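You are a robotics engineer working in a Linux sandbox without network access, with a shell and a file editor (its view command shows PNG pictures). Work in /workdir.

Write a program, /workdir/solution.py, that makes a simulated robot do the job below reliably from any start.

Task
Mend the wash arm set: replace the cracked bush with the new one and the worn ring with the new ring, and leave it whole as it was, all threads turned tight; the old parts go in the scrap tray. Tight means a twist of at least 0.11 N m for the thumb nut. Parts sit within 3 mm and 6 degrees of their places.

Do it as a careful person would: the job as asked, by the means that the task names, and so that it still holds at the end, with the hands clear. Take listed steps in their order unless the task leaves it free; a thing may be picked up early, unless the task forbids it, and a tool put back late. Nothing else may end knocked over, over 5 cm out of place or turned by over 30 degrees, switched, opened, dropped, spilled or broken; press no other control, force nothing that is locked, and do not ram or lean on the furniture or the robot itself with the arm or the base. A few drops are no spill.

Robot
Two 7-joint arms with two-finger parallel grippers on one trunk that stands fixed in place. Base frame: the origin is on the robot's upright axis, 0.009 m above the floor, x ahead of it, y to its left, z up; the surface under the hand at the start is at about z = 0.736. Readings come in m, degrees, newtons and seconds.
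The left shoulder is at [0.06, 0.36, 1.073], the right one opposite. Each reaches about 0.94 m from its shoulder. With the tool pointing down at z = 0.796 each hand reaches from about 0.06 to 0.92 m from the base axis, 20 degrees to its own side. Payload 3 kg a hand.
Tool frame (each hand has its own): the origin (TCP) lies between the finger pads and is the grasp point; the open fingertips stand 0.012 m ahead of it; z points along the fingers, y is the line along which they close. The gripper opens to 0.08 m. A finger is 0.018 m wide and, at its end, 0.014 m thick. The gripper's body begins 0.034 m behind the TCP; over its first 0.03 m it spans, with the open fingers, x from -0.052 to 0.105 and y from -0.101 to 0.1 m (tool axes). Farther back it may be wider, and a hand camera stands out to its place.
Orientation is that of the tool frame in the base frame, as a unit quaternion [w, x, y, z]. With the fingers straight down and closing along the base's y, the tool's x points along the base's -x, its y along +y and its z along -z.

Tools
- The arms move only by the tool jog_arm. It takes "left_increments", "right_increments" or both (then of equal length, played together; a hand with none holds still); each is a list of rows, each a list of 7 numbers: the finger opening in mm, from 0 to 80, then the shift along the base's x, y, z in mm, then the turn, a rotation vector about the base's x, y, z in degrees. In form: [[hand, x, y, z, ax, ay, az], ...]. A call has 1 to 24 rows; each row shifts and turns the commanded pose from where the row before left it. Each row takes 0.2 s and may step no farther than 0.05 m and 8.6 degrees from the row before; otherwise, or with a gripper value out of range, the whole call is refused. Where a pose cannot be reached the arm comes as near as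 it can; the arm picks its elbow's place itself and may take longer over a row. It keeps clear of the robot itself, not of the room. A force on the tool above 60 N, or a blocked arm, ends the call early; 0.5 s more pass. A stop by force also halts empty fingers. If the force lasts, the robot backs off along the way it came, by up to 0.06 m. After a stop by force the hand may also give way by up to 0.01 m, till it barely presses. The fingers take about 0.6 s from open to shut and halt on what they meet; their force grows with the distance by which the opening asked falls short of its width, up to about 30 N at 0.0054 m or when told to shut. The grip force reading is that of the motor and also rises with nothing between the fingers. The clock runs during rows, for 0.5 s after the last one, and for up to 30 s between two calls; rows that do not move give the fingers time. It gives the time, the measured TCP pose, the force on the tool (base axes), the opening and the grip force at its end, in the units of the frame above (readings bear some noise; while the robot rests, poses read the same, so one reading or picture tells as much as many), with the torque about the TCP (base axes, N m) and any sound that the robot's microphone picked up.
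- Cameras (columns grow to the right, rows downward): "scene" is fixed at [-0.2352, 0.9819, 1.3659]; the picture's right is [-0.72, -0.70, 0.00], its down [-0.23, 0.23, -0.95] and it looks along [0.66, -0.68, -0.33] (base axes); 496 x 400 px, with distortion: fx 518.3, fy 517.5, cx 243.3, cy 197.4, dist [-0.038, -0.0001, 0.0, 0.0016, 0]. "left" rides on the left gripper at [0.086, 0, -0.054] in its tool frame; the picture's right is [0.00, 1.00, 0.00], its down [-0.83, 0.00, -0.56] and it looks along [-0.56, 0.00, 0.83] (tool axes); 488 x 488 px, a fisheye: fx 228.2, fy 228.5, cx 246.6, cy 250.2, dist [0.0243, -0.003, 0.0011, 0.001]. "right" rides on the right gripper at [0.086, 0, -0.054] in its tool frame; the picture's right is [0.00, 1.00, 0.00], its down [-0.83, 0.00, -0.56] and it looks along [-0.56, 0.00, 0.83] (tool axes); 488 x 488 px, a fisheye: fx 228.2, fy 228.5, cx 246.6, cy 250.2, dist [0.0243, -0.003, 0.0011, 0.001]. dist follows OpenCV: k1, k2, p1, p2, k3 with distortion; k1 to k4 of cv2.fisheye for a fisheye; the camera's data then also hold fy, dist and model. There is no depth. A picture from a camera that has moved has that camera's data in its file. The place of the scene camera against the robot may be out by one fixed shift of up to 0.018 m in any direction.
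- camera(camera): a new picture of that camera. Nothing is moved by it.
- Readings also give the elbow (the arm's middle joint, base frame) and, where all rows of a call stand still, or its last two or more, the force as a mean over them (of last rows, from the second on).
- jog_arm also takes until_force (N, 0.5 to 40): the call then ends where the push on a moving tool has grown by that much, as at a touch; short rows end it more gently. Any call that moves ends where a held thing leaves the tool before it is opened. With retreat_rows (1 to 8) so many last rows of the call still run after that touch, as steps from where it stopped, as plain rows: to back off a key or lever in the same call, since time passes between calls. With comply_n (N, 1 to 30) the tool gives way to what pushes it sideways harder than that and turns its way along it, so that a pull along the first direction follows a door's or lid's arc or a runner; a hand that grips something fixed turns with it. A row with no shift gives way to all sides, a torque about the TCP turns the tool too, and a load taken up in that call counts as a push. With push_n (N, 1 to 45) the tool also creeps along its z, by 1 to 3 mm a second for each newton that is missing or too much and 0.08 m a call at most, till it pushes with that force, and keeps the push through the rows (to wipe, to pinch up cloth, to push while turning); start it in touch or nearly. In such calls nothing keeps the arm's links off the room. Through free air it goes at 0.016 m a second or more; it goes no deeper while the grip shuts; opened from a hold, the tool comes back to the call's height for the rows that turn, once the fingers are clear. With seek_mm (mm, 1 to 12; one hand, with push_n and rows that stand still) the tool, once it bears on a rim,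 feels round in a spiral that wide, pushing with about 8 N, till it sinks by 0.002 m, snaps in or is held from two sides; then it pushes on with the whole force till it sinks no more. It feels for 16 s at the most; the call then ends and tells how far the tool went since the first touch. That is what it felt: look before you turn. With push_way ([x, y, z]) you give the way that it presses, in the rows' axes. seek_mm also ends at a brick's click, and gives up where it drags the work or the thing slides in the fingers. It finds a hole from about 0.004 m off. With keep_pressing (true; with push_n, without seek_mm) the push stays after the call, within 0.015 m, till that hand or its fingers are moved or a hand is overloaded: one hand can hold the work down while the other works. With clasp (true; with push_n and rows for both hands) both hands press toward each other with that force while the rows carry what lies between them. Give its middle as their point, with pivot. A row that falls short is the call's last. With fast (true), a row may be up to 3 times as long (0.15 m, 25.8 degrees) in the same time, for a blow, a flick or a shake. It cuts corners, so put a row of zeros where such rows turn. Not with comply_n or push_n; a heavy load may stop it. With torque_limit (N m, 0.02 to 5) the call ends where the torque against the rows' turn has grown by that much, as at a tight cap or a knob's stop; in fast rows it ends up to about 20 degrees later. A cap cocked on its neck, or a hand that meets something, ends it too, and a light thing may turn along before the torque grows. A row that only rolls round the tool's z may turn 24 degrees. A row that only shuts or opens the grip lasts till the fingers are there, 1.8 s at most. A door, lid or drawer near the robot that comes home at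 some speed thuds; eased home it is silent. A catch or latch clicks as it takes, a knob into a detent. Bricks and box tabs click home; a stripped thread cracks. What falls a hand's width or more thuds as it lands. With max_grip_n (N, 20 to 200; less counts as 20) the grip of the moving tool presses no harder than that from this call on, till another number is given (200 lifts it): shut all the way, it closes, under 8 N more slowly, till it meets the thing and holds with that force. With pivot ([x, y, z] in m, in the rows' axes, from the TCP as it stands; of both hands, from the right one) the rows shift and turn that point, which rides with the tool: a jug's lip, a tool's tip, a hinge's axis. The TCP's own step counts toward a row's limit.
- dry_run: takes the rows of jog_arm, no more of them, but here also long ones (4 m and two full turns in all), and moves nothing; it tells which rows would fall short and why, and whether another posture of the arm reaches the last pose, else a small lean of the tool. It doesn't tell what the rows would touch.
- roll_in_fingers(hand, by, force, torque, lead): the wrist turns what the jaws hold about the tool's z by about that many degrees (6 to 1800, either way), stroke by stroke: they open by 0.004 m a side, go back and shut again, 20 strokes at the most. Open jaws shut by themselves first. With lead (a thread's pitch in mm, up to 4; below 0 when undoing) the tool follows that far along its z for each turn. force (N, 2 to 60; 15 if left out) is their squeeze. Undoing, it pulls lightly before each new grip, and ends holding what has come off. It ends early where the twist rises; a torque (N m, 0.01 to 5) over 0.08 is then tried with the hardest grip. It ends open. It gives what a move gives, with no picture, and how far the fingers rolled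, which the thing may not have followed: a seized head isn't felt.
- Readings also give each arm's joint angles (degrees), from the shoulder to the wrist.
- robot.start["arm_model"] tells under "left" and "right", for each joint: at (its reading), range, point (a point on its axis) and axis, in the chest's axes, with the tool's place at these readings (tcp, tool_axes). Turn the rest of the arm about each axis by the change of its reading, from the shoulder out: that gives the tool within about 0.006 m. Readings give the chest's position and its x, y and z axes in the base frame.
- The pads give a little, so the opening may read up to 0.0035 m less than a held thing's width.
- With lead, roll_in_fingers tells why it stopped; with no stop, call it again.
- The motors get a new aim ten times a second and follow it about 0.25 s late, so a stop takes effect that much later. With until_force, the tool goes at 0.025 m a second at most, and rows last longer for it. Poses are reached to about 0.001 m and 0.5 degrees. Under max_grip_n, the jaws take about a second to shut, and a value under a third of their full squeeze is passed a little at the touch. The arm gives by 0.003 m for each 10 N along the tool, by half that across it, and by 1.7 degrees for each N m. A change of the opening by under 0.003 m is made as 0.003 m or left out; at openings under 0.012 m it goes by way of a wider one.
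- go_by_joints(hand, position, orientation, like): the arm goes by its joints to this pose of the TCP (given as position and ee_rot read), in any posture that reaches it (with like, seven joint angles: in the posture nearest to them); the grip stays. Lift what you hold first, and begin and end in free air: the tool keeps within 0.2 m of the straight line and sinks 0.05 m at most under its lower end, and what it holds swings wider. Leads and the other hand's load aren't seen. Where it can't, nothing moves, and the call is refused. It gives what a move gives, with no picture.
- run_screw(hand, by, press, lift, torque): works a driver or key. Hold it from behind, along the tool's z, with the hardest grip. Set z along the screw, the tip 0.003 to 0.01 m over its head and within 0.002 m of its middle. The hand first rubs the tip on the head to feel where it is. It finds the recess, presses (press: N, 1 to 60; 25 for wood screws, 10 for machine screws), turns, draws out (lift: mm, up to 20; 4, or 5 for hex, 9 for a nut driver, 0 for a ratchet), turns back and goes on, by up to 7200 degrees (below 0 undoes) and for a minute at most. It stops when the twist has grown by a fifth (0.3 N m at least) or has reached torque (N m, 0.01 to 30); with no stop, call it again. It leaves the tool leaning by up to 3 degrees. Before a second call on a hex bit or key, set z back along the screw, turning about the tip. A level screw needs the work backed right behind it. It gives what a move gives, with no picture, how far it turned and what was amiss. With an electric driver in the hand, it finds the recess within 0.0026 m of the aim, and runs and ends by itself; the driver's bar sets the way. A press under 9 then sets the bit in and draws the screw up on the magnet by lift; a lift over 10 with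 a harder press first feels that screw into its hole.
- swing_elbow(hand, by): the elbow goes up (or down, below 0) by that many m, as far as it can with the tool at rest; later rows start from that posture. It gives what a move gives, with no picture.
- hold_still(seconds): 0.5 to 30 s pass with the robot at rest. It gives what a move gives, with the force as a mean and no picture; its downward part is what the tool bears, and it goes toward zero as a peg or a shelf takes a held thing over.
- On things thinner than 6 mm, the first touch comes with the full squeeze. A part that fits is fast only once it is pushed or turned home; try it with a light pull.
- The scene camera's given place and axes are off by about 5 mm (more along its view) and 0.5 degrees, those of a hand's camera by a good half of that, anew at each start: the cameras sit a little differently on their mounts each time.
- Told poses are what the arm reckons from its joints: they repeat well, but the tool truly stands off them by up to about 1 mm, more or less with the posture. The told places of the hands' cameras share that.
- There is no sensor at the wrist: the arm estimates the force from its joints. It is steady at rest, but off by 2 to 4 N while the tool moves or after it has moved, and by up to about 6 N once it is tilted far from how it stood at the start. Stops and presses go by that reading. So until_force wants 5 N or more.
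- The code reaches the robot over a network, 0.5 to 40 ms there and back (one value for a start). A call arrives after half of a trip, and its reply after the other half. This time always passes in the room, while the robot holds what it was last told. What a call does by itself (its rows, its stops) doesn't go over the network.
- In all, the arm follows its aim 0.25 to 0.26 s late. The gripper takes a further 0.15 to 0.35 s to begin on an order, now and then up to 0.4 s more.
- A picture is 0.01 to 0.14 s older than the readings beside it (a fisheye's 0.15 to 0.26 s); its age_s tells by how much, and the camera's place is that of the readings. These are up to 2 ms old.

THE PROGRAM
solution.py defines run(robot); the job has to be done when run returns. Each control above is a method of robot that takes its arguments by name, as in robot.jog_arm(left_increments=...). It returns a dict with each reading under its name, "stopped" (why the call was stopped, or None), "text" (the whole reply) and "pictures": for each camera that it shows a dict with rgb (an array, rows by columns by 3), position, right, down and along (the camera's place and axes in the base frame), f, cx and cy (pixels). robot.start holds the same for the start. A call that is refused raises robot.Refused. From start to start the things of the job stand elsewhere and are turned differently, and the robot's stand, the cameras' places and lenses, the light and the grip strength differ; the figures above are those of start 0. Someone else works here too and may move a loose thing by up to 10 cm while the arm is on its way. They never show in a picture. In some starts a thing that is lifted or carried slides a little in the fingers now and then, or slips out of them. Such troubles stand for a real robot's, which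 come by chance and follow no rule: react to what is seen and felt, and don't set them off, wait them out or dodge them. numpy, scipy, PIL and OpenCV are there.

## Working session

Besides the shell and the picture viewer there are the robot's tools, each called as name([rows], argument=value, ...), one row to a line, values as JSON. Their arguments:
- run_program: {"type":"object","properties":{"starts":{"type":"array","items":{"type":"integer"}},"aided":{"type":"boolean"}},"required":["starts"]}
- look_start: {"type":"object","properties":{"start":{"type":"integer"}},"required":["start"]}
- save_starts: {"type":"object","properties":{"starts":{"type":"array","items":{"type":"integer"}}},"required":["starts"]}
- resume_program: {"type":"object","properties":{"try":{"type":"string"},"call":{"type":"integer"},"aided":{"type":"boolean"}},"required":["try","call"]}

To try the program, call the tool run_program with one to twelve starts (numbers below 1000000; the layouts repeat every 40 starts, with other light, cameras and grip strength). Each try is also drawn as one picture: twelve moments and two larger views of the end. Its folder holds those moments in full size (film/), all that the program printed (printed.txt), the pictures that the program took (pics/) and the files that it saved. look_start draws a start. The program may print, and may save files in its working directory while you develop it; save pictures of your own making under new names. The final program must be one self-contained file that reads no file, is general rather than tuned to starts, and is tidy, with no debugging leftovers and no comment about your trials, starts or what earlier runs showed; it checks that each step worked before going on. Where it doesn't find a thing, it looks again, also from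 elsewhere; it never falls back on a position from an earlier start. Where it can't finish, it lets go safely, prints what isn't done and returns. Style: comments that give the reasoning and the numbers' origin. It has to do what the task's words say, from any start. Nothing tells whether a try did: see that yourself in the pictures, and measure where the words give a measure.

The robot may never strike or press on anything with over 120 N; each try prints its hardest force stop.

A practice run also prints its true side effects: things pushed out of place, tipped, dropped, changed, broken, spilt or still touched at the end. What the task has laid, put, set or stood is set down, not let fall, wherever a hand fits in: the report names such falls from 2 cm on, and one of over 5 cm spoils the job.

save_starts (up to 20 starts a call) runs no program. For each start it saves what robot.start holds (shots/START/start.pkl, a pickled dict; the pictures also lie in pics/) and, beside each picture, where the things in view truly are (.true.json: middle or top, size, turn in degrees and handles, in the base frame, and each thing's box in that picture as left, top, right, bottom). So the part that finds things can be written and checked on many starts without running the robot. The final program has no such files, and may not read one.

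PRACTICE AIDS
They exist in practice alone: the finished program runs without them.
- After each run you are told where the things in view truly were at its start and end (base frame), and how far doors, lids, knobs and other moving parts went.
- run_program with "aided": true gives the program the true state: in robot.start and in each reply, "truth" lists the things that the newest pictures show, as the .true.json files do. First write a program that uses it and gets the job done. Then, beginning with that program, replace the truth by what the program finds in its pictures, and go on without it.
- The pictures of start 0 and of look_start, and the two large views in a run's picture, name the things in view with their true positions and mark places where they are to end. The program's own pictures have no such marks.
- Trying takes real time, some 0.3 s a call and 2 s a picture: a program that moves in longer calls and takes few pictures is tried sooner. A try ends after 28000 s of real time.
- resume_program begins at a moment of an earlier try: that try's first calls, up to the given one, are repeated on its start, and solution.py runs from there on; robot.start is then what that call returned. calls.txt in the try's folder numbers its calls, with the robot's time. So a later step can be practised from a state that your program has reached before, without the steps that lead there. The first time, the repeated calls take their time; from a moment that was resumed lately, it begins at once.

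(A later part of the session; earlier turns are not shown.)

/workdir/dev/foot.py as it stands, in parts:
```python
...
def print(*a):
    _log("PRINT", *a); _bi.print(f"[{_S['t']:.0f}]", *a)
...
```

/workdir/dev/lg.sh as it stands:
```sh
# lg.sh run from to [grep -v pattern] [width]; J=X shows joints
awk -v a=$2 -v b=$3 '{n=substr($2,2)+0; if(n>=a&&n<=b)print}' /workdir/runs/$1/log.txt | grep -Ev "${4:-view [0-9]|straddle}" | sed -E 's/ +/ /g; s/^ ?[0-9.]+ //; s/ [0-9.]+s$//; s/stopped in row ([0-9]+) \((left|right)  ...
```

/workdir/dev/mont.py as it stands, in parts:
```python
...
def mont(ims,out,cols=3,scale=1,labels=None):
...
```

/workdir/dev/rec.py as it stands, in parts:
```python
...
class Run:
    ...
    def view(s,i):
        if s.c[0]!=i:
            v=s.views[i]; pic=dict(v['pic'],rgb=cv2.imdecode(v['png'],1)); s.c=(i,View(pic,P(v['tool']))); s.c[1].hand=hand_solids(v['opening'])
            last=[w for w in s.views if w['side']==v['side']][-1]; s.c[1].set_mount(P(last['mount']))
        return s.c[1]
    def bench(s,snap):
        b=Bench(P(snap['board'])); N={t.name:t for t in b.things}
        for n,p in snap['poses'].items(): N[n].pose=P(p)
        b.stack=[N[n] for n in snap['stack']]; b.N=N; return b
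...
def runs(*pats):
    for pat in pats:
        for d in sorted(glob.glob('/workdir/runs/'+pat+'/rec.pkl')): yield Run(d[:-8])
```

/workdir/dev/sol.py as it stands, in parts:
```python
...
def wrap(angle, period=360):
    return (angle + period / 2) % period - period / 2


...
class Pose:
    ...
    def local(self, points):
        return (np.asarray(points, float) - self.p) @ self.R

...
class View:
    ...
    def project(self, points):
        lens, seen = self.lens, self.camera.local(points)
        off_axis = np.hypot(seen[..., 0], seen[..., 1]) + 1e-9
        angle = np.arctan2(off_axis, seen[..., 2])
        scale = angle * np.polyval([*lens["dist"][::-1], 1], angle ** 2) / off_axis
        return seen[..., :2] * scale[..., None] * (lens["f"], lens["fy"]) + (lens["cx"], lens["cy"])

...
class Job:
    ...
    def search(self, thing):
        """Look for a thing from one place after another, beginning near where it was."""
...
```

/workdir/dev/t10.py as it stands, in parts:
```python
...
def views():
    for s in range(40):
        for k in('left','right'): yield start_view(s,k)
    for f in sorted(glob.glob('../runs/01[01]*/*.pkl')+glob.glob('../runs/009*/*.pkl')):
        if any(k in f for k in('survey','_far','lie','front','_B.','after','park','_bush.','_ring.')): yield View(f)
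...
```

run_program(starts=[65,66,69,71,72,73,76,77,78,79,58,64], aided=true)

```text
start 65: the program ran to its end; ended at 482 s after 322 calls; force stops 0; side effects: none; picture: runs/020_start65/film.png
truly, at the start (base frame, m): new bush middle [0.546, 0.154, 0.751], turned 140.0 degrees; grey wash arm middle [0.772, -0.037, 0.813], turned -76.0 degrees; new ring middle [0.636, 0.07, 0.75], turned 162.0 degrees; steel rinse arm middle [0.772, -0.037, 0.852], turned -76.0 degrees; thumb nut middle [0.772, -0.037, 0.873], turned -76.0 degrees; cracked bush middle [0.772, -0.037, 0.791], turned -76.0 degrees; worn ring middle [0.772, -0.037, 0.834], turned -76.0 degrees; scrap tray top [0.747, -0.363, 0.747], turned -76.0 degrees; service stand middle [0.772, -0.037, 0.81], turned -76.0 degrees; green kit board middle [0.743, -0.044, 0.74], turned -76.0 degrees; scrap tray middle [0.747, -0.363, 0.758], turned -76.0 degrees
truly, at the end (base frame, m): new bush middle [0.772, -0.037, 0.791], turned 146.0 degrees; grey wash arm middle [0.535, -0.127, 0.751], turned -76.0 degrees; new ring middle [0.732, -0.197, 0.75], turned 178.0 degrees; steel rinse arm middle [0.632, -0.031, 0.754], turned -76.0 degrees; thumb nut middle [0.633, -0.032, 0.774], turned -39.0 degrees; cracked bush middle [0.749, -0.373, 0.755], turned -140.0 degrees; worn ring middle [0.737, -0.326, 0.754], turned -76.0 degrees; scrap tray top [0.747, -0.363, 0.747], turned -76.0 degrees
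[342] Trying again: the thumb nut slipped out of the fingers.
[370] Trying again: the thumb nut is not seen on the spindle.
[413] Trying again: the hand met something on its way down.
[477] Stopped: neither hand can get at the thumb nut. Not done: screw the thumb nut on tight; check that the rinse arm is still in line; check that the old parts are still in the tray.

start 66: the program ran to its end; ended at 494 s after 293 calls; force stops 0; side effects: none; picture: runs/020_start66/film.png
truly, at the start (base frame, m): new bush middle [0.576, 0.271, 0.763], turned -2.0 degrees; grey wash arm middle [0.712, 0.154, 0.825], turned -79.0 degrees; new ring middle [0.646, 0.319, 0.762], turned 66.0 degrees; steel rinse arm middle [0.712, 0.154, 0.864], turned -79.0 degrees; thumb nut middle [0.712, 0.154, 0.885], turned -79.0 degrees; cracked bush middle [0.712, 0.154, 0.803], turned -79.0 degrees; worn ring middle [0.712, 0.154, 0.846], turned -79.0 degrees; scrap tray top [0.668, -0.171, 0.759], turned -79.0 degrees; scrap tray middle [0.668, -0.171, 0.77], turned -79.0 degrees; service stand middle [0.712, 0.154, 0.822], turned -79.0 degrees; green kit board middle [0.682, 0.148, 0.752], turned -79.0 degrees
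truly, at the end (base frame, m): new bush middle [0.712, 0.154, 0.803], turned -37.0 degrees; grey wash arm middle [0.712, 0.153, 0.825], turned -80.0 degrees; new ring middle [0.711, 0.154, 0.846], turned 51.0 degrees; steel rinse arm middle [0.711, 0.154, 0.864], turned -79.0 degrees; thumb nut middle [0.711, 0.154, 0.885], turned 161.0 degrees; cracked bush middle [0.668, -0.182, 0.767], turned -110.0 degrees; worn ring middle [0.659, -0.135, 0.766], turned -79.0 degrees; scrap tray top [0.667, -0.171, 0.759], turned -79.0 degrees
[135] Trying again: the steel rinse arm slipped out of the fingers.
[490] Done: the set is whole and tight, and the old parts are in the tray.

start 69: the program ran to its end; ended at 486 s after 291 calls; force stops 0; side effects: none; picture: runs/020_start69/film.png
truly, at the start (base frame, m): new bush middle [0.756, 0.212, 0.761], turned -170.0 degrees; grey wash arm middle [0.76, 0.022, 0.823], turned -96.0 degrees; new ring middle [0.608, 0.183, 0.76], turned 1.0 degrees; steel rinse arm middle [0.76, 0.022, 0.862], turned -96.0 degrees; thumb nut middle [0.76, 0.022, 0.883], turned -96.0 degrees; cracked bush middle [0.76, 0.022, 0.801], turned -96.0 degrees; worn ring middle [0.76, 0.022, 0.844], turned -96.0 degrees; scrap tray top [0.625, -0.277, 0.757], turned -96.0 degrees; scrap tray middle [0.625, -0.277, 0.768], turned -96.0 degrees; green kit board middle [0.73, 0.025, 0.75], turned -96.0 degrees; service stand middle [0.76, 0.022, 0.819], turned -96.0 degrees
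truly, at the end (base frame, m): new bush middle [0.759, 0.022, 0.801], turned 146.0 degrees; grey wash arm middle [0.759, 0.021, 0.823], turned -96.0 degrees; new ring middle [0.759, 0.023, 0.844], turned 0.0 degrees; steel rinse arm middle [0.76, 0.022, 0.862], turned -96.0 degrees; thumb nut middle [0.759, 0.022, 0.883], turned 142.0 degrees; cracked bush middle [0.623, -0.288, 0.765], turned -18.0 degrees; worn ring middle [0.627, -0.243, 0.764], turned -21.0 degrees; scrap tray top [0.625, -0.276, 0.757], turned -96.0 degrees; scrap tray middle [0.625, -0.276, 0.768], turned -96.0 degrees; red crew t-shirt middle [0.761, -0.544, 0.79], its own corners (two of the hem, then the upper outer ends) [[0.667, -0.542, 0.75], [0.773, -0.526, 0.748], [0.669, -0.664, 0.759], [0.699, -0.478, 0.748]], the middle of its top edge [0.868, -0.586, 0.751], 12% lying open
[235] Trying again: the cracked bush slipped out of the fingers.
[482] Done: the set is whole and tight, and the old parts are in the tray.

start 71: the program ran to its end; ended at 467 s after 266 calls; force stops 0; side effects: none; picture: runs/020_start71/film.png
truly, at the start (base frame, m): new bush middle [0.588, 0.223, 0.751], turned -105.0 degrees; grey wash arm middle [0.705, 0.134, 0.813], turned -82.0 degrees; new ring middle [0.593, 0.371, 0.75], turned 16.0 degrees; steel rinse arm middle [0.705, 0.134, 0.852], turned -82.0 degrees; thumb nut middle [0.705, 0.134, 0.873], turned -82.0 degrees; cracked bush middle [0.705, 0.134, 0.791], turned -82.0 degrees; worn ring middle [0.705, 0.134, 0.834], turned -82.0 degrees; scrap tray top [0.643, -0.187, 0.747], turned -82.0 degrees; scrap tray middle [0.643, -0.187, 0.758], turned -82.0 degrees; green kit board middle [0.676, 0.13, 0.74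], turned -82.0 degrees; service stand middle [0.705, 0.134, 0.81], turned -82.0 degrees
truly, at the end (base frame, m): new bush middle [0.706, 0.133, 0.791], turned -129.0 degrees; grey wash arm middle [0.706, 0.133, 0.813], turned -82.0 degrees; new ring middle [0.706, 0.134, 0.834], turned 17.0 degrees; steel rinse arm middle [0.706, 0.133, 0.852], turned -82.0 degrees; thumb nut middle [0.705, 0.133, 0.873], turned 157.0 degrees; cracked bush middle [0.644, -0.199, 0.755], turned -159.0 degrees; worn ring middle [0.634, -0.153, 0.754], turned -83.0 degrees; scrap tray top [0.643, -0.187, 0.747], turned -82.0 degrees
[268] Trying again: the grey wash arm is not where it was.
[463] Done: the set is whole and tight, and the old parts are in the tray.

start 72: the program ran to its end; ended at 436 s after 260 calls; force stops 0; side effects: none; picture: runs/020_start72/film.png
truly, at the start (base frame, m): new bush middle [0.737, 0.202, 0.768], turned 99.0 degrees; grey wash arm middle [0.767, -0.039, 0.83], turned -100.0 degrees; new ring middle [0.622, 0.206, 0.767], turned 32.0 degrees; steel rinse arm middle [0.767, -0.039, 0.869], turned -100.0 degrees; thumb nut middle [0.767, -0.039, 0.89], turned -100.0 degrees; cracked bush middle [0.767, -0.039, 0.808], turned -100.0 degrees; worn ring middle [0.767, -0.039, 0.851], turned -100.0 degrees; scrap tray top [0.609, -0.325, 0.764], turned -100.0 degrees; scrap tray middle [0.609, -0.325, 0.775], turned -100.0 degrees
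truly, at the end (base frame, m): new bush middle [0.767, -0.038, 0.808], turned 43.0 degrees; grey wash arm middle [0.767, -0.037, 0.83], turned -100.0 degrees; new ring middle [0.767, -0.038, 0.851], turned 31.0 degrees; steel rinse arm middle [0.767, -0.037, 0.869], turned -100.0 degrees; thumb nut middle [0.767, -0.038, 0.89], turned 137.0 degrees; cracked bush middle [0.606, -0.337, 0.772], turned -155.0 degrees; worn ring middle [0.614, -0.291, 0.771], turned -100.0 degrees; scrap tray top [0.609, -0.325, 0.764], turned -100.0 degrees; scrap tray middle [0.609, -0.325, 0.775], turned -100.0 degrees; red crew t-shirt middle [0.724, -0.602, 0.797], its own corners (two of the hem, then the upper outer ends) [[0.631, -0.594, 0.757], [0.737, -0.586, 0.755], [0.622, -0.715, 0.766], [0.667, -0.532, 0.755]], the middle of its top edge [0.827, -0.653, 0.758], 12% lying open
[433] Done: the set is whole and tight, and the old parts are in the tray.

start 73: the program ran to its end; ended at 516 s after 285 calls; force stops 0; side effects: none; picture: runs/020_start73/film.png
truly, at the start (base frame, m): new bush middle [0.518, 0.27, 0.76], turned 176.0 degrees; grey wash arm middle [0.728, 0.043, 0.822], turned -83.0 degrees; new ring middle [0.607, 0.195, 0.759], turned -174.0 degrees; steel rinse arm middle [0.728, 0.043, 0.861], turned -83.0 degrees; thumb nut middle [0.728, 0.043, 0.883], turned -83.0 degrees; cracked bush middle [0.728, 0.043, 0.8], turned -83.0 degrees; worn ring middle [0.728, 0.043, 0.843], turned -83.0 degrees; scrap tray top [0.663, -0.277, 0.756], turned -83.0 degrees; scrap tray middle [0.663, -0.277, 0.767], turned -83.0 degrees; service stand middle [0.728, 0.043, 0.819], turned -83.0 degrees; green kit board middle [0.698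, 0.04, 0.749], turned -83.0 degrees
truly, at the end (base frame, m): new bush middle [0.728, 0.043, 0.8], turned 91.0 degrees; grey wash arm middle [0.728, 0.043, 0.822], turned -83.0 degrees; new ring middle [0.727, 0.043, 0.843], turned 170.0 degrees; steel rinse arm middle [0.728, 0.042, 0.861], turned -83.0 degrees; thumb nut middle [0.728, 0.043, 0.883], turned 153.0 degrees; cracked bush middle [0.663, -0.29, 0.764], turned -82.0 degrees; worn ring middle [0.657, -0.241, 0.763], turned -158.0 degrees; scrap tray top [0.663, -0.277, 0.756], turned -83.0 degrees
[513] Done: the set is whole and tight, and the old parts are in the tray.

start 76: the program ran to its end; ended at 519 s after 284 calls; force stops 0; side effects: none; picture: runs/020_start76/film.png
truly, at the start (base frame, m): new bush middle [0.675, 0.013, 0.768], turned -87.0 degrees; grey wash arm middle [0.76, -0.158, 0.83], turned -104.0 degrees; new ring middle [0.633, 0.12, 0.767], turned 99.0 degrees; steel rinse arm middle [0.76, -0.158, 0.869], turned -104.0 degrees; thumb nut middle [0.76, -0.158, 0.89], turned -104.0 degrees; cracked bush middle [0.76, -0.158, 0.808], turned -104.0 degrees; worn ring middle [0.76, -0.158, 0.851], turned -104.0 degrees; scrap tray top [0.583, -0.434, 0.764], turned -104.0 degrees; scrap tray middle [0.583, -0.434, 0.775], turned -104.0 degrees; green kit board middle [0.731, -0.151, 0.757], turned -104.0 degrees; service stand middle [0.76, -0.158, 0.827], turned -104.0 degrees
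truly, at the end (base frame, m): new bush middle [0.761, -0.157, 0.808], turned -102.0 degrees; grey wash arm middle [0.761, -0.157, 0.83], turned -104.0 degrees; new ring middle [0.76, -0.158, 0.851], turned 82.0 degrees; steel rinse arm middle [0.76, -0.158, 0.869], turned -104.0 degrees; thumb nut middle [0.76, -0.158, 0.89], turned 11.0 degrees; cracked bush middle [0.582, -0.445, 0.772], turned -125.0 degrees; worn ring middle [0.594, -0.397, 0.771], turned -104.0 degrees; scrap tray top [0.583, -0.433, 0.764], turned -104.0 degrees; scrap tray middle [0.583, -0.433, 0.775], turned -104.0 degrees; red crew t-shirt middle [0.679, -0.718, 0.798], its own corners (two of the hem, then the upper outer ends) [[0.586, -0.703, 0.757], [0.693, -0.702, 0.756], [0.569, -0.823, 0.766], [0.626, -0.643, 0.755]], the middle of its top edge [0.778, -0.775, 0.759], 12% lying open
[207] Trying again: the cracked bush slipped out of the fingers.
[293] Trying again: the new ring slipped out of the fingers.
[517] Done: the set is whole and tight, and the old parts are in the tray.

start 77: the program ran to its end; ended at 473 s after 271 calls; force stops 0; side effects: none; picture: runs/020_start77/film.png
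truly, at the start (base frame, m): new bush middle [0.63, 0.277, 0.758], turned -118.0 degrees; grey wash arm middle [0.713, 0.025, 0.82], turned -97.0 degrees; new ring middle [0.466, 0.179, 0.751], turned 2.0 degrees; steel rinse arm middle [0.713, 0.025, 0.859], turned -97.0 degrees; thumb nut middle [0.713, 0.025, 0.88], turned -97.0 degrees; cracked bush middle [0.713, 0.025, 0.798], turned -97.0 degrees; worn ring middle [0.713, 0.025, 0.841], turned -97.0 degrees; scrap tray top [0.573, -0.271, 0.754], turned -97.0 degrees; scrap tray middle [0.573, -0.271, 0.765], turned -97.0 degrees; service stand middle [0.713, 0.025, 0.817], turned -97.0 degrees; green kit board middle [0.683, 0.028, 0.747], turned -97.0 degrees
truly, at the end (base frame, m): new bush middle [0.712, 0.024, 0.798], turned 144.0 degrees; grey wash arm middle [0.712, 0.024, 0.82], turned -97.0 degrees; new ring middle [0.712, 0.025, 0.841], turned 2.0 degrees; steel rinse arm middle [0.713, 0.025, 0.859], turned -97.0 degrees; thumb nut middle [0.712, 0.025, 0.88], turned 140.0 degrees; cracked bush middle [0.57, -0.282, 0.762], turned -57.0 degrees; worn ring middle [0.577, -0.235, 0.761], turned -97.0 degrees; scrap tray top [0.573, -0.271, 0.754], turned -97.0 degrees; red crew t-shirt middle [0.705, -0.541, 0.788], its own corners (two of the hem, then the upper outer ends) [[0.611, -0.538, 0.747], [0.717, -0.524, 0.746], [0.61, -0.659, 0.756], [0.643, -0.473, 0.745]], the middle of its top edge [0.81, -0.585, 0.749], 12% lying open; scrap tray middle [0.573, -0.271, 0.765], turned -97.0 degrees
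[221] Trying again: the cracked bush is not where it was.
[469] Done: the set is whole and tight, and the old parts are in the tray.

start 78: the program ran to its end; ended at 499 s after 282 calls; force stops 0; side effects: none; picture: runs/020_start78/film.png
truly, at the start (base frame, m): new bush middle [0.48, 0.314, 0.759], turned 162.0 degrees; grey wash arm middle [0.811, 0.187, 0.827], turned -85.0 degrees; new ring middle [0.633, 0.394, 0.764], turned 173.0 degrees; steel rinse arm middle [0.811, 0.187, 0.866], turned -85.0 degrees; thumb nut middle [0.811, 0.187, 0.887], turned -85.0 degrees; cracked bush middle [0.811, 0.187, 0.805], turned -85.0 degrees; scrap tray top [0.733, -0.131, 0.761], turned -85.0 degrees; scrap tray middle [0.733, -0.131, 0.772], turned -85.0 degrees
truly, at the end (base frame, m): new bush middle [0.811, 0.186, 0.805], turned 165.0 degrees; grey wash arm middle [0.812, 0.187, 0.827], turned -85.0 degrees; new ring middle [0.811, 0.187, 0.848], turned 172.0 degrees; steel rinse arm middle [0.812, 0.187, 0.866], turned -85.0 degrees; thumb nut middle [0.811, 0.187, 0.887], turned 6.0 degrees; cracked bush middle [0.734, -0.143, 0.769], turned -122.0 degrees; worn ring middle [0.728, -0.094, 0.768], turned 80.0 degrees; scrap tray top [0.733, -0.131, 0.761], turned -85.0 degrees
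[495] Done: the set is whole and tight, and the old parts are in the tray.

start 79: the program ran to its end; ended at 494 s after 281 calls; force stops 0; side effects: none; picture: runs/020_start79/film.png
truly, at the start (base frame, m): new bush middle [0.402, 0.192, 0.757], turned -94.0 degrees; grey wash arm middle [0.688, 0.038, 0.825], turned -85.0 degrees; new ring middle [0.553, 0.223, 0.762], turned -65.0 degrees; steel rinse arm middle [0.688, 0.038, 0.864], turned -85.0 degrees; thumb nut middle [0.688, 0.038, 0.885], turned -85.0 degrees; cracked bush middle [0.688, 0.038, 0.803], turned -85.0 degrees; worn ring middle [0.688, 0.038, 0.846], turned -85.0 degrees; scrap tray top [0.613, -0.28, 0.759], turned -85.0 degrees; scrap tray middle [0.613, -0.28, 0.77], turned -85.0 degrees; service stand middle [0.688, 0.038, 0.821], turned -85.0 degrees; green kit board middle [0.658, 0.035, 0.752], turned -85.0 degrees
truly, at the end (base frame, m): new bush middle [0.688, 0.039, 0.803], turned -114.0 degrees; grey wash arm middle [0.688, 0.039, 0.825], turned -85.0 degrees; new ring middle [0.688, 0.039, 0.846], turned -65.0 degrees; steel rinse arm middle [0.689, 0.039, 0.864], turned -85.0 degrees; thumb nut middle [0.688, 0.039, 0.885], turned -23.0 degrees; cracked bush middle [0.61, -0.268, 0.767], turned -131.0 degrees; worn ring middle [0.614, -0.316, 0.766], turned -159.0 degrees; scrap tray top [0.613, -0.28, 0.759], turned -85.0 degrees; scrap tray middle [0.613, -0.28, 0.77], turned -85.0 degrees
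[491] Done: the set is whole and tight, and the old parts are in the tray.

start 58: the program ran to its end; ended at 504 s after 290 calls; force stops 0; side effects: none; picture: runs/020_start58/film.png
truly, at the start (base frame, m): new bush middle [0.466, 0.186, 0.744], turned -4.0 degrees; grey wash arm middle [0.762, 0.102, 0.812], turned -80.0 degrees; new ring middle [0.673, 0.308, 0.749], turned -11.0 degrees; steel rinse arm middle [0.762, 0.102, 0.851], turned -80.0 degrees; thumb nut middle [0.762, 0.102, 0.872], turned -80.0 degrees; cracked bush middle [0.762, 0.102, 0.79], turned -80.0 degrees; worn ring middle [0.762, 0.102, 0.833], turned -80.0 degrees; scrap tray top [0.715, -0.222, 0.746], turned -80.0 degrees; scrap tray middle [0.715, -0.222, 0.757], turned -80.0 degrees
truly, at the end (base frame, m): new bush middle [0.763, 0.101, 0.79], turned 45.0 degrees; grey wash arm middle [0.762, 0.101, 0.812], turned -80.0 degrees; new ring middle [0.763, 0.102, 0.833], turned -11.0 degrees; steel rinse arm middle [0.762, 0.102, 0.851], turned -80.0 degrees; thumb nut middle [0.763, 0.102, 0.872], turned 158.0 degrees; cracked bush middle [0.716, -0.232, 0.754], turned -106.0 degrees; worn ring middle [0.708, -0.187, 0.753], turned -140.0 degrees; scrap tray top [0.715, -0.222, 0.746], turned -80.0 degrees
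[500] Done: the set is whole and tight, and the old parts are in the tray.

start 64: the program ran to its end; ended at 489 s after 284 calls; force stops 0; side effects: none; picture: runs/020_start64/film.png
truly, at the start (base frame, m): new bush middle [0.788, 0.273, 0.768], turned 113.0 degrees; grey wash arm middle [0.794, 0.106, 0.83], turned -89.0 degrees; new ring middle [0.588, 0.298, 0.767], turned 59.0 degrees; steel rinse arm middle [0.794, 0.106, 0.869], turned -89.0 degrees; thumb nut middle [0.794, 0.106, 0.89], turned -89.0 degrees; cracked bush middle [0.794, 0.106, 0.808], turned -89.0 degrees; worn ring middle [0.794, 0.106, 0.851], turned -89.0 degrees; scrap tray top [0.692, -0.205, 0.764], turned -89.0 degrees; scrap tray middle [0.692, -0.205, 0.775], turned -89.0 degrees; red crew t-shirt middle [0.856, -0.456, 0.798], its own corners (two of the hem, then the upper outer ends) [[0.763, -0.464, 0.757], [0.866, -0.437, 0.755], [0.777, -0.585, 0.766], [0.787, -0.397, 0.755]], the middle of its top edge [0.967, -0.486, 0.758], 12% lying open
truly, at the end (base frame, m): new bush middle [0.794, 0.106, 0.808], turned 79.0 degrees; grey wash arm middle [0.794, 0.106, 0.83], turned -91.0 degrees; new ring middle [0.794, 0.107, 0.851], turned -32.0 degrees; steel rinse arm middle [0.794, 0.106, 0.869], turned -91.0 degrees; thumb nut middle [0.794, 0.106, 0.89], turned 145.0 degrees; cracked bush middle [0.692, -0.217, 0.772], turned -127.0 degrees; worn ring middle [0.691, -0.168, 0.771], turned 75.0 degrees; scrap tray top [0.692, -0.205, 0.764], turned -89.0 degrees
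[485] Done: the set is whole and tight, and the old parts are in the tray.
```

```bash
cd /workdir; grep -n "PRINT" runs/020_start65/log.txt | cut -c1-120; sh dev/lg.sh 020_start65 205 262 'view [0-9]' 200
```

```text
436: 341.6 #217   PRINT Trying again: the thumb nut slipped out of the fingers.
478: 369.6 #237   PRINT Trying again: the thumb nut is not seen on the spindle.
521: 413.4 #266     PRINT Trying again: the hand met something on its way down.
631: 477.4 #321  PRINT Stopped: neither hand can get at the thumb nut. Not done: screw the thumb nut on tight; check tha
#205 r 1 [0 0 0 0 0 0.] -> [771.9 -35.8 856. ] o 50.1 F [ 0.3 -0.9 2.2] 
#206 r 2 [ 0 0 53.5 0 0 0 ] -> [771.7 -35.9 909.8] o 50.1 F [ 0.6 -0.4 0.8] 
#207 find stand v49 s 0.89 [772.1 -36.8 743.6] err [0.1 0.2 0.1] yaw 0.4
#207 see steel rinse arm v49 g3 s 0.45 vis 0.91 [772.2 -36.3 842. ] err [ 0.2 -0.3 1. ] yaw 0.6
#207 > line_up steel rinse arm
#208 find stand v50 s 0.88 [772.2 -36.9 743.6] err [0.2 0.1 0.1] yaw 0.4
#208 see steel rinse arm v50 g3 s 0.46 vis 0.91 [772.3 -36.3 842. ] err [ 0.3 -0.3 1. ] yaw 0.5
#208 > mount thumb nut
#208 > pick_up thumb nut right 0
#210 r 8 [ 61.8 -256.4 0 0 0 -60.5] -> [ 833.1 -291.6 909.8] o 56.1 F [0.8 0.6 0 ] 
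#211 find stand v51 s 0.82 [771.4 -37.9 743.6] err [-0.6 -0.9 0.1] yaw 0.3
#211 find scrap tray v51 s 0.86 [ 745.3 -362.6 743.6] err [-1.7 0.4 0.6] yaw 0.4
#211 find cracked bush v51 s 0.97 [ 749.6 -373.3 747.5] err [ 0.6 -0.3 0.5] tilt 0.1/0
#211 find worn ring v51 s 0.83 [ 737.1 -326.9 747.4] err [ 0.1 -0.9 0.4] tilt 0.6/0
#211 find thumb nut v51 s 0.86 [ 834. -293.4 743.3] err [0 -0.3 0.3] tilt 0.3/0
#211 see thumb nut v51 g1 s 0.85 vis 1.00 [ 833.9 -293.4 743.5] err [-0.1 -0.4 0.5]
#212 r 5 [ 0.3 -1. -95.1 -0.1 -0.1 0.1] -> [ 834.4 -293. 814.2] o 56.1 F [ 0.8 -2.4 1.1] 
#213 find thumb nut v52 s 0.87 [ 833.8 -293. 743.2] err [-0.2 0 0.2]
#213 see thumb nut v52 g1 s 0.87 vis 1.00 [ 833.7 -293.2 743.5] err [-0.3 -0.2 0.5]
#213 > descend right 20
#214 r 2 [ -0.4 0.1 -35. 0 0 0 ] -> [ 834. -292.9 780.2] o 56.1 F [ 0.1 -1.5 -0.5] 
#215 r 2 [ -0.1 0 -20.1 0 0.1 0 ] {uf: 7} -> [ 833.9 -293.2 759.4] o 56.1 F [ 0.2 -0.3 0.6] 
#216 r 1 [0 0 0 0 0 0.] -> [ 833.5 -292.7 759.8] o 34.5 F [ 0.8 -0.1 0.2] 
#216 > lift right
#217 r 6 [ 0 0 150.1 0 0 0 ] -> [ 833.4 -292.6 866.9] o 0.0 F [ 2.1 -0.7 0.8] STOP5 held thing left the tool; the commanded pose is now the measured one 
#217 PRINT Trying again: the thumb nut slipped out of the fingers.
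#217 > recover thumb nut
#218 r 1 [0 0 0 0 0 0.] -> [ 833.6 -292.5 866.9] o 48.3 F [1.7 0 0.6] 
#219 r 2 [ 0 0 42.7 0 0 0 ] -> [ 833.3 -292.6 909.3] o 48.3 F [ 0.2 -0.3 -0.2] 
#220 find stand v53 s 0.82 [771.5 -38.6 743.6] err [-0.5 -1.6 0.1] yaw 0.3
#220 find thumb nut v53 s 0.55 [ 793.5 -262.3 743.5] err [-0.4 -2.4 0.5] tilt 0.5/180
#220 > pick_up thumb nut right 0
#222 r 6 [-40.1 30.8 0 0 0 45. ] -> [ 792.8 -262. 909.1] o 56.4 F [2. 0.2 1.2] 
#223 find stand v54 s 0.71 [772. -37.4 743.6] err [ 0 -0.4 0.1] yaw 0.3
#223 find scrap tray v54 s 0.84 [ 745. -362.2 743.6] err [-2. 0.8 0.6] yaw 0.3
#223 find cracked bush v54 s 0.88 [ 749.5 -372.9 747.5] err [0.4 0.2 0.5] tilt 0.6/0
#223 find worn ring v54 s 0.90 [ 737.3 -326.7 747.7] err [ 0.2 -0.7 0.7] tilt 0.3/0
#223 find thumb nut v54 s 0.64 [ 794. -261.6 743.4] err [-0.1 -1.6 0.4] tilt 0.2/180
#223 see thumb nut v54 g1 s 0.63 vis 1.00 [ 793.9 -261.6 743.5] err [-0.1 -1.6 0.5] tilt 0.0/180
#224 r 5 [ 0.5 0.6 -94.9 0 0 0 ] -> [ 794.2 -261.7 814. ] o 56.4 F [-3.2 -1.2 0.5] 
#225 find thumb nut v55 s 0.39 [ 793.7 -263.4 742. ] err [-0.3 -3.1 -1. ] tilt 2.1/180
#225 see thumb nut v55 g1 s 0.33 vis 1.00 [ 793.8 -262.5 743.5] err [-0.2 -2.5 0.5] tilt 0.0/180
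#225 > descend right 20
#226 r 2 [ -0.1 -0.9 -34.9 0 0 0 ] -> [ 793.1 -262. 779.1] o 56.4 F [ 0.6 -0.1 1.3] 
#227 r 1 [ 0.1 -0.1 -19.9 0 0 0 ] {uf: 7} -> [ 793.6 -261.7 759.2] o 56.4 F [0 0.7 2.2] 
#228 r 1 [0 0 0 0 0 0.] -> [ 793.6 -261.7 759.2] o 34.5 F [0 0.7 2.1] 
#228 > lift right
#229 r 6 [ 0 0 150 0 0 0.] -> [ 793.1 -262.3 909.4] o 34.5 F [0.7 0 0.8] 
#229 > thread thumb nut
#231 r 15 [-22.3 225.1 0 0 0 122.3] -> [770.6 -38.4 909.8] o 34.2 F [ 0.2 -0.2 0.3] 
#232 find stand v56 s 0.77 [771.9 -36.6 743.6] err [-0.1 0.4 0.1] yaw 0.2
#232 see thumb nut v56 g1 s 0.28 vis 0.98 [770.4 -38.7 891.1] err [ 1.6 0.5 -2.9] tilt 1.8/180
#232 see thumb nut v56 g8 s 0.27 vis 0.98 [769. -39.6 888.6] err [0 -0.6 -5.4] tilt 0.5/180 !!
#233 r 2 [ 1.1 1. -10.3 0.1 0 0 ] -> [772. -37.3 899.5] o 34.2 F [-0.8 -0.3 1.2] 
#233 > slide_down 129
#234 r 1 [ 0.1 0.1 -11. 0 0 0 ] {uf: 7} -> [772.2 -36.4 892.2] o 34.2 F [-1. -0.2 1.3] STOP1 force on the tool changed by as much as was asked; the commanded pose now lies on the row's line, as far al
#234 > screw_on
#235 r 13 [ 0 0 -1.4 0 0 -264. ] -> [772.5 -36.6 892.3] o 34.2 F [ 1. -0.5 1.1] 
#236 r 13 [ 0 0 0 0 0 264.] -> [772.3 -35.9 891.4] o 48.3 F [ 0.2 -0.3 1. ] 
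#236 > straddle_nut 211.40734276680598
#237 find stand v57 s 0.76 [772. -36.8 743.6] err [0 0.2 0.1] yaw 0.2
#237 see thumb nut v57 g1 NONE [(0.28, 1.0)]
#237 PRINT Trying again: the thumb nut is not seen on the spindle.
#237 > recover thumb nut
#238 r 1 [0 0 0 0 0 0.] -> [772.3 -36. 891.3] o 48.3 F [ 0.2 -0.1 1. ] 
#239 r 1 [ 0 0 18.7 -0.1 0 0 ] -> [771.9 -36.5 909.7] o 48.3 F [ 1.6 -1.6 0.1] 
#240 find stand v58 s 0.77 [771.8 -36.5 743.6] err [-0.2 0.5 0.1] yaw 0.2
#241 r 13 [ -0.2 -0.3 0 -0.1 0 -107.3] -> [771.8 -36.2 909.8] o 48.3 F [-0.8 -0.8 0.2] 
#242 find stand v59 s 0.86 [772.4 -36.9 743.6] err [0.4 0.1 0.1] yaw 0.4
#242 see thumb nut v59 g3 NONE [(0.21, 1.0), (0.29, 1.0), (0.15, 1.0)]
#242 find thumb nut v59 NONE
#242 > search thumb nut
#244 r 11 [-45.6 -14.9 50 0 0 -90 ] -> [726.9 -51.9 958.5] o 48.3 F [ 1. -0.7 -1.2] 
#245 find thumb nut v60 NONE
#247 r 4 [-155.3 -38.9 0.2 0 0 0 ] -> [572.4 -90 959. ] o 48.3 F [ 1.1 -3.1 0.5] 
#248 find thumb nut v61 NONE
#249 r 12 [-171.6 -439.6 84.2 0 0 -14.2] -> [ 400.5 -529.6 1042.6] o 48.3 F [0 0.4 0.6] 
#251 l 11 [ 265.4 -339.1 -81.7 0 0 14.1] -> [665.5 191.3 960.5] o 80.1 F [-0.4 0.8 -1.6] 
#252 find thumb nut v62 NONE
#253 l 11 [-265.4 339.1 83.8 0 0 -14.1] -> [ 399.4 530.4 1044.1] o 80.1 F [-0.7 0.7 -1. ] 
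#255 r 11 [387.2 235.9 -83.8 0 0 14.1] -> [ 787. -295. 960.] o 48.3 F [ 0.6 2.7 -0.8] 
#256 find thumb nut v63 NONE
#257 r 11 [-387.2 -235.8 83.9 0 0 -14.1] -> [ 398.8 -530.2 1044.2] o 48.3 F [-0.5 -0.9 -1.4] 
#259 l 10 [ 110.4 -378.2 -84.1 0 0 14.1] -> [509.4 151.6 959. ] o 80.1 F [ 0.2 0.2 -1.6] 
#260 find thumb nut v64 s 0.12 [772.2 -35.5 755.9] err [ -2.8 3.5 -119.1] tilt 0.3/166 !!
#260 > pick_up thumb nut right 0
#260 > dig_out thumb nut
#260 > lay_aside steel rinse arm
#260 > pick_up steel rinse arm right 0
#260 > reach_for steel rinse arm
#261 l 10 [-110.1 378.2 84.1 0 0 -14.1] -> [ 398.9 530.4 1043.5] o 80.1 F [ 0.8 -0.4 1. ] 
```

```bash
cd /workdir; for f in runs/*/log.txt; do if grep -q "slipped out" $f && ! grep -q "CHAOS drop" $f; then echo "== $f"; grep -B1 -A9 "slipped out" $f | grep -E "held thing|slipped|find [^s]|find steel|see " | sed -E 's/ +/ /g; s/ F \[.*stopped in row/ row/; s/\((left|right) hand.*//; s/ [0-9.]+s$//' | cut -c1-150; fi; done
```

```text
== runs/015_start12/log.txt
 161.3 #87 jog_ l 5 [ 0. 0. -141.1 -0. 0. -0. ] -> [538.7 0.4 823. ] o 0.0 row 4 
 161.3 #87 PRINT Trying again: the steel rinse arm slipped out of the fingers.
 163.7 #90 see stand v22 g1 s 0.60 vis 0.66 [788.5 38.8 743.7] err [ 0.5 -0.2 -0.8] yaw -0.1 tilt 0.0/0
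 163.7 #90 see stand v22 g7 s 0.60 vis 0.66 [788.5 38.8 743.7] err [ 0.5 -0.2 -0.8] yaw -0.1 tilt 0.0/0
 163.7 #90 see steel rinse arm v22 g1 s 0.57 vis 0.99 [539.9 -0.7 737.9] err [-0.1 0.3 -1.1] yaw 0.1 tilt 0.0/0
 163.7 #90 see steel rinse arm v22 g7 s 0.57 vis 0.99 [539.9 -0.7 737.9] err [-0.1 0.3 -1.1] yaw 0.1 tilt 0.0/0
== runs/015_start4/log.txt
 525.0 #368 jog_ l 4 [ 0. 0. 68. -0. 0. -0.] {'until_force': 12} -> [765.7 263.9 869.5] o 0.0 row 3 
 525.0 #368 PRINT Trying again: the grey wash arm slipped out of the fingers.
 527.2 #371 see stand v84 g1 s 0.69 vis 0.69 [778.8 196.4 757.7] err [ 0.8 -0.6 1.2] yaw -0.3 tilt 0.0/0
 528.6 #373 see stand v85 g1 s 0.80 vis 0.66 [778.5 196.5 757.7] err [ 0.5 -0.5 1.2] yaw -0.4 tilt 0.0/0
 528.6 #373 see grey wash arm v85 g70 s 0.58 vis 0.86 [778.6 196.2 812.4] err [ 0.6 -0.8 -0.6] yaw -0.3 tilt 0.0/0
== runs/016_start19/log.txt
 135.6 #60 jog_ l 1 [ 0. 0. 27. -0. -0. 0.] -> [701.1 107.1 913.9] o 25.9 row 1 
 135.6 #60 PRINT Trying again: the steel rinse arm slipped out of the fingers.
 137.5 #63 see stand v18 g1 s 0.87 vis 0.73 [701.7 107.2 748.5] err [-0.3 0.2 -0. ] yaw 0.2 tilt 0.0/0
 138.8 #65 see stand v19 g1 s 0.87 vis 0.73 [701.5 107.1 748.5] err [-0.5 0.1 -0. ] yaw 0.2 tilt 0.0/0
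 138.8 #65 see steel rinse arm v19 g35 s 0.55 vis 0.91 [700.9 107.2 846.4] err [-0.1 0.2 0.4] yaw -0.0 tilt 0.0/0
 217.2 #128 jog_ l 7 [ 0. 0. -132. 0. -0. 0.] -> [679. -31.5 832.5] o 0.0 row 5 
 217.2 #128 PRINT Trying again: the cracked bush slipped out of the fingers.
 219.3 #131 see stand v31 g1 s 0.84 vis 0.67 [701.6 107. 748.5] err [-0.4 -0. -0. ] yaw 0.3 tilt 0.0/0
 219.3 #131 see cracked bush v31 g1 s 0.90 vis 1.00 [679. -34.6 748.6] err [ 0.1 -0.6 0.6] tilt 0.2/0
== runs/018_start18/log.txt
 351.9 #225 jog_ l 4 [125.9 63.6 0.1 0. -0. 0.1] -> [761.5 102.3 907.2] o 0.0 row 4 
 351.9 #225 PRINT Trying again: the steel rinse arm slipped out of the fingers.
 353.7 #228 see stand v53 g1 s 0.71 vis 0.73 [761.9 102.3 741.5] err [-0.1 -0.7 0. ] yaw 0.4 tilt 0.0/0
 354.9 #230 see stand v54 g1 s 0.71 vis 0.73 [761.9 102.3 741.5] err [-0.1 -0.7 0. ] yaw 0.4 tilt 0.0/0
 354.9 #230 see steel rinse arm v54 g35 NONE [(0.2, 0.9), (0.19, 0.94), (0.2, 0.93), (0.2, 0.94), (0.2, 0.94), (0.21, 0.93), (0.21, 0.95), (0.22, 0.93
== runs/019_start24/log.txt
 211.7 #115 jog_ l 8 [ 0. 0. -142.7 0. -0. -0. ] -> [541.2 162.2 821.9] o 0.0 row 6 
 211.7 #115 PRINT Trying again: the grey wash arm slipped out of the fingers.
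 214.1 #118 find grey wash arm v29 s 0.68 [540.3 92.7 754.6] err [-0.7 -0.3 0.6] yaw -0.2 tilt 0.0/0
 374.0 #238 jog_ l 6 [ 0. 0. 151. 0. 0. 0.] -> [659.5 64.1 858.7] o 0.0 row 4 
 374.0 #238 PRINT Trying again: the steel rinse arm slipped out of the fingers.
 376.2 #241 find steel rinse arm v56 s 0.54 [659.7 64.6 759.7] err [-0.3 -0.4 -0.3] yaw -0.4 tilt 0.0/0
== runs/020_start65/log.txt
 341.6 #217 jog_ r 6 [ 0. 0. 150.1 -0. 0. 0. ] -> [ 833.4 -292.6 866.9] o 0.0 row 5 
 341.6 #217 PRINT Trying again: the thumb nut slipped out of the fingers.
 343.7 #220 find thumb nut v53 s 0.55 [ 793.5 -262.3 743.5] err [-0.4 -2.4 0.5] tilt 0.5/180
== runs/020_start66/log.txt
 135.3 #62 jog_ l 4 [-121.1 -83. 0.1 0. -0. 0. ] -> [589.8 70.1 921.4] o 0.0 row 4 
 135.3 #62 PRINT Trying again: the steel rinse arm slipped out of the fingers.
 137.2 #65 find steel rinse arm v18 s 0.46 [595.2 72.6 754.7] err [-0.8 -0.4 -0.3] yaw -0.8 tilt 0.0/0
== runs/020_start69/log.txt
 234.8 #138 jog_ l 7 [ 0. 0. -135.2 0. 0. -0. ] -> [ 686. -110.2 785. ] o 0.0 row 7 
 234.8 #138 PRINT Trying again: the cracked bush slipped out of the fingers.
 237.4 #141 find cracked bush v33 s 0.83 [ 689.2 -106.9 753.3] err [1.2 1.1 0.3] tilt 0.0/0
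== runs/020_start76/log.txt
 207.0 #113 jog_ r 7 [ 0. 0. -134.7 0.1 -0. -0. ] -> [ 723.3 -289.5 791.4] o 30.4 row 7 
 207.0 #113 PRINT Trying again: the cracked bush slipped out of the fingers.
 209.7 #116 find cracked bush v28 s 0.94 [ 726.1 -290.4 760.5] err [0.1 0.6 0.5] tilt 0.1/0
 292.8 #179 jog_ r 5 [ 0. 0. 149.5 -0. 0. -0. ] -> [633.8 119.9 912.7] o 0.0 row 5 
 292.8 #179 PRINT Trying again: the new ring slipped out of the fingers.
 294.7 #182 find new ring v44 s 0.85 [633.1 121.5 760.3] err [0.1 0.5 0.3] tilt 0.2/0
```

```bash
cd /workdir/dev; cat > d1.py <<'E'
"first view after each chaos drop: truth of the dropped part relative to the stand"
import sys,re
from rec import *
for r in runs(*sys.argv[1:]):
    for l in open(r.d+'/log.txt'):
        m=re.search(r'#(\d+).*Trying again: the (.*) slipped',l)
        if not m: continue
        n,name=int(m[1]),m[2]
        vs=[(i,v) for i,v in enumerate(r.views) if v['n']>n and name in v['truth'] and v['truth'][name]['n']==v['n']]
        if not vs: print(r.name,name,'not seen');continue
        i,v=vs[min(1,len(vs)-1)];t=v['truth'][name];b=r.bench(v['snap'])
        print(r.name,f'v{i} #{n}',name,'at',np.rint(b.stand.pose.local(1000*np.array(t['centre']))),'yaw',round(wrap(t['yaw']-b.stand.pose.yaw,180)),'tilt',t['tilt'],'stack',len(b.stack))
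E
python3 d1.py '019*' '020*' 018_start18; cat mont.py | head -20; cat dr.py | head -30; cat ed.py
```

```text
019_start24 v30 #115 grey wash arm at [-10. 253.   8.] yaw -1 tilt 0 stack 1
019_start24 v57 #238 steel rinse arm at [-39. 134.  11.] yaw 0 tilt 0 stack 3
019_start25 v19 #66 steel rinse arm at [-7. 80. 18.] yaw 3 tilt 90 stack 3
019_start26 v28 #113 cracked bush at [-57.  18.  34.] yaw -79 tilt 90 stack 0
019_start29 v16 #49 thumb nut at [1053. 1217. -733.] yaw -7 tilt 90 stack 4
019_start31 v16 #48 thumb nut at [ 80.  -1. 124.] yaw 21 tilt 8 stack 4
019_start32 v19 #65 steel rinse arm at [-12. 141.  11.] yaw 7 tilt 0 stack 3
019_start32 v29 #114 grey wash arm at [ -7. 252.   8.] yaw 3 tilt 0 stack 1
019_start33 v16 #48 thumb nut at [  79. -144.   19.] yaw 32 tilt 132 stack 4
019_start36 v19 #64 steel rinse arm at [-34.  83.  11.] yaw 0 tilt 0 stack 3
019_start36 v27 #110 cracked bush at [-104.  -15.    8.] yaw 13 tilt 0 stack 0
019_start36 v38 #161 grey wash arm at [-27.  91.  36.] yaw 13 tilt 0 stack 1
019_start37 v19 #65 steel rinse arm at [-15.  49.  25.] yaw 0 tilt 0 stack 3
019_start37 v44 #184 new ring at [84. 24. 15.] yaw 41 tilt 141 stack 2
019_start38 v32 #133 cracked bush at [-1. 93.  8.] yaw -2 tilt 0 stack 0
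019_start38 v46 #203 grey wash arm at [-3. 89. 14.] yaw 0 tilt 0 stack 1
019_start39 v22 #80 worn ring at [ 44. 112.  12.] yaw 25 tilt 155 stack 2
019_start39 v38 #156 cracked bush at [-63.  29.  22.] yaw -1 tilt 0 stack 0
019_start39 v54 #227 new ring at [ -7. 116.  13.] yaw 31 tilt 30 stack 2
020_start65 v54 #217 thumb nut at [-222.   34.    8.] yaw -5 tilt 180 stack 4
020_start66 v19 #62 steel rinse arm at [-57. 129.  11.] yaw 0 tilt 0 stack 3
020_start69 v34 #138 cracked bush at [-137.   60.    8.] yaw 31 tilt 0 stack 0
020_start76 v29 #113 cracked bush at [-137.    1.    8.] yaw 24 tilt 0 stack 0
020_start76 v45 #179 new ring at [240. 190.   7.] yaw 5 tilt 0 stack 2
018_start18 v54 #225 steel rinse arm at [-12.  41.  25.] yaw 1 tilt 0 stack 3
import sys,pickle,numpy as np,cv2
from PIL import Image
def load(f):
    if f.endswith('.pkl'):
        r=pickle.load(open(f,'rb')); return list(r['pictures'].values())[0]['rgb']
    return np.array(Image.open(f).convert('RGB'))
def mont(ims,out,cols=3,scale=1,labels=None):
    h=max(i.shape[0] for i in ims);w=max(i.shape[1] for i in ims)
    h=int(h*scale);w=int(w*scale)
    rows=-(-len(ims)//cols)
    M=np.zeros((rows*h,cols*w,3),np.uint8)
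    for k,i in enumerate(ims):
        i=cv2.resize(np.ascontiguousarray(i),(int(i.shape[1]*scale),int(i.shape[0]*scale)),interpolation=cv2.INTER_CUBIC if scale>=1 else cv2.INTER_AREA)
        if labels: cv2.putText(i,str(labels[k]),(3,14),0,0.45,(255,255,0),1)
        M[k//cols*h:k//cols*h+i.shape[0],k%cols*w:k%cols*w+i.shape[1]]=i
    Image.fromarray(M).save(out)
if __name__=='__main__':
    out,cols,scale=sys.argv[1],int(sys.argv[2]),float(sys.argv[3])
    mont([load(f)[::-1,::-1] if 'scene' not in f and 'film' not in f else load(f) for f in sys.argv[4:]],out,cols,scale,[f.split('/')[-1] for f in sys.argv[4:]])
"drawing helpers for sol views"
import numpy as np,cv2
def overlay(rgb,view,items,scale=2,flip=True,crop=None):
    im=cv2.resize(np.ascontiguousarray(rgb),None,fx=scale,fy=scale,interpolation=cv2.INTER_CUBIC);allp=[]
    for outline,pose,col in items:
        e=outline(pose.local(view.camera.p));px=(view.project(pose.world(e[:,:3]))+.5)*scale-.5;allp.append(px)
        for u,v in px:
            if abs(u)<1e5 and abs(v)<1e5: cv2.circle(im,(int(u*8),int(v*8)),6,col,-1,cv2.LINE_AA,3)
    if crop:
        c=np.clip(allp[0].mean(0),crop/2,im.shape[0]-crop/2).astype(int);im=im[c[1]-crop//2:c[1]+crop//2,c[0]-crop//2:c[0]+crop//2]
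    return im[::-1,::-1] if flip else im
import re
s=open('/workdir/dev/sol.py').read()
def rep(a,b,n=1):
    global s
    assert s.count(a)==n,(s.count(a),a)
    s=s.replace(a,b)
def between(a,b,new):
    global s
    assert s.count(a)==1,(s.count(a),a)
    i=s.index(a); j=s.index(b,i); s=s[:i]+new+s[j:]
def save(): open('/workdir/dev/sol.py','w').write(s)
```

```bash
cd /workdir/dev; cat > d2.py <<'E'
"crops round a thing: run:view:thing ..."
import sys
from rec import *
ims=[];lab=[];R={}
for a in sys.argv[1:]:
    n,i,name=a.split(':');i=int(i);r=R.setdefault(n,None) or Run(n);R[n]=r
    v=r.view(i);name=[k for k in r.views[i]['truth'] if name in k][0];t=r.views[i]['truth'][name]
    c=np.clip(v.project(1000*np.array([t['centre']]))[0],0,487).astype(int);h=120 if 'arm' in name else 60
    im=np.pad(v.lens['rgb'],((h,h),(h,h),(0,0)))[c[1]:c[1]+2*h,c[0]:c[0]+2*h]
    ims.append(cv2.resize(im[::-1,::-1],(300,300),interpolation=cv2.INTER_CUBIC));lab.append(f"{n[4:]} v{i} {name[:10]} t{t['tilt']}")
mont(ims,'/tmp/a.png',4,1,lab)
E
python3 d2.py 019_start25:19:rinse 019_start26:28:cracked 019_start31:16:nut 019_start33:16:nut 019_start36:38:wash 019_start37:44:new\ ring 019_start38:46:wash 019_start39:54:new\ ring 020_start65:52:nut 020_start65:54:nut 020_start65:55:nut 020_start65:56:nut
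```

```text
(no output)
```

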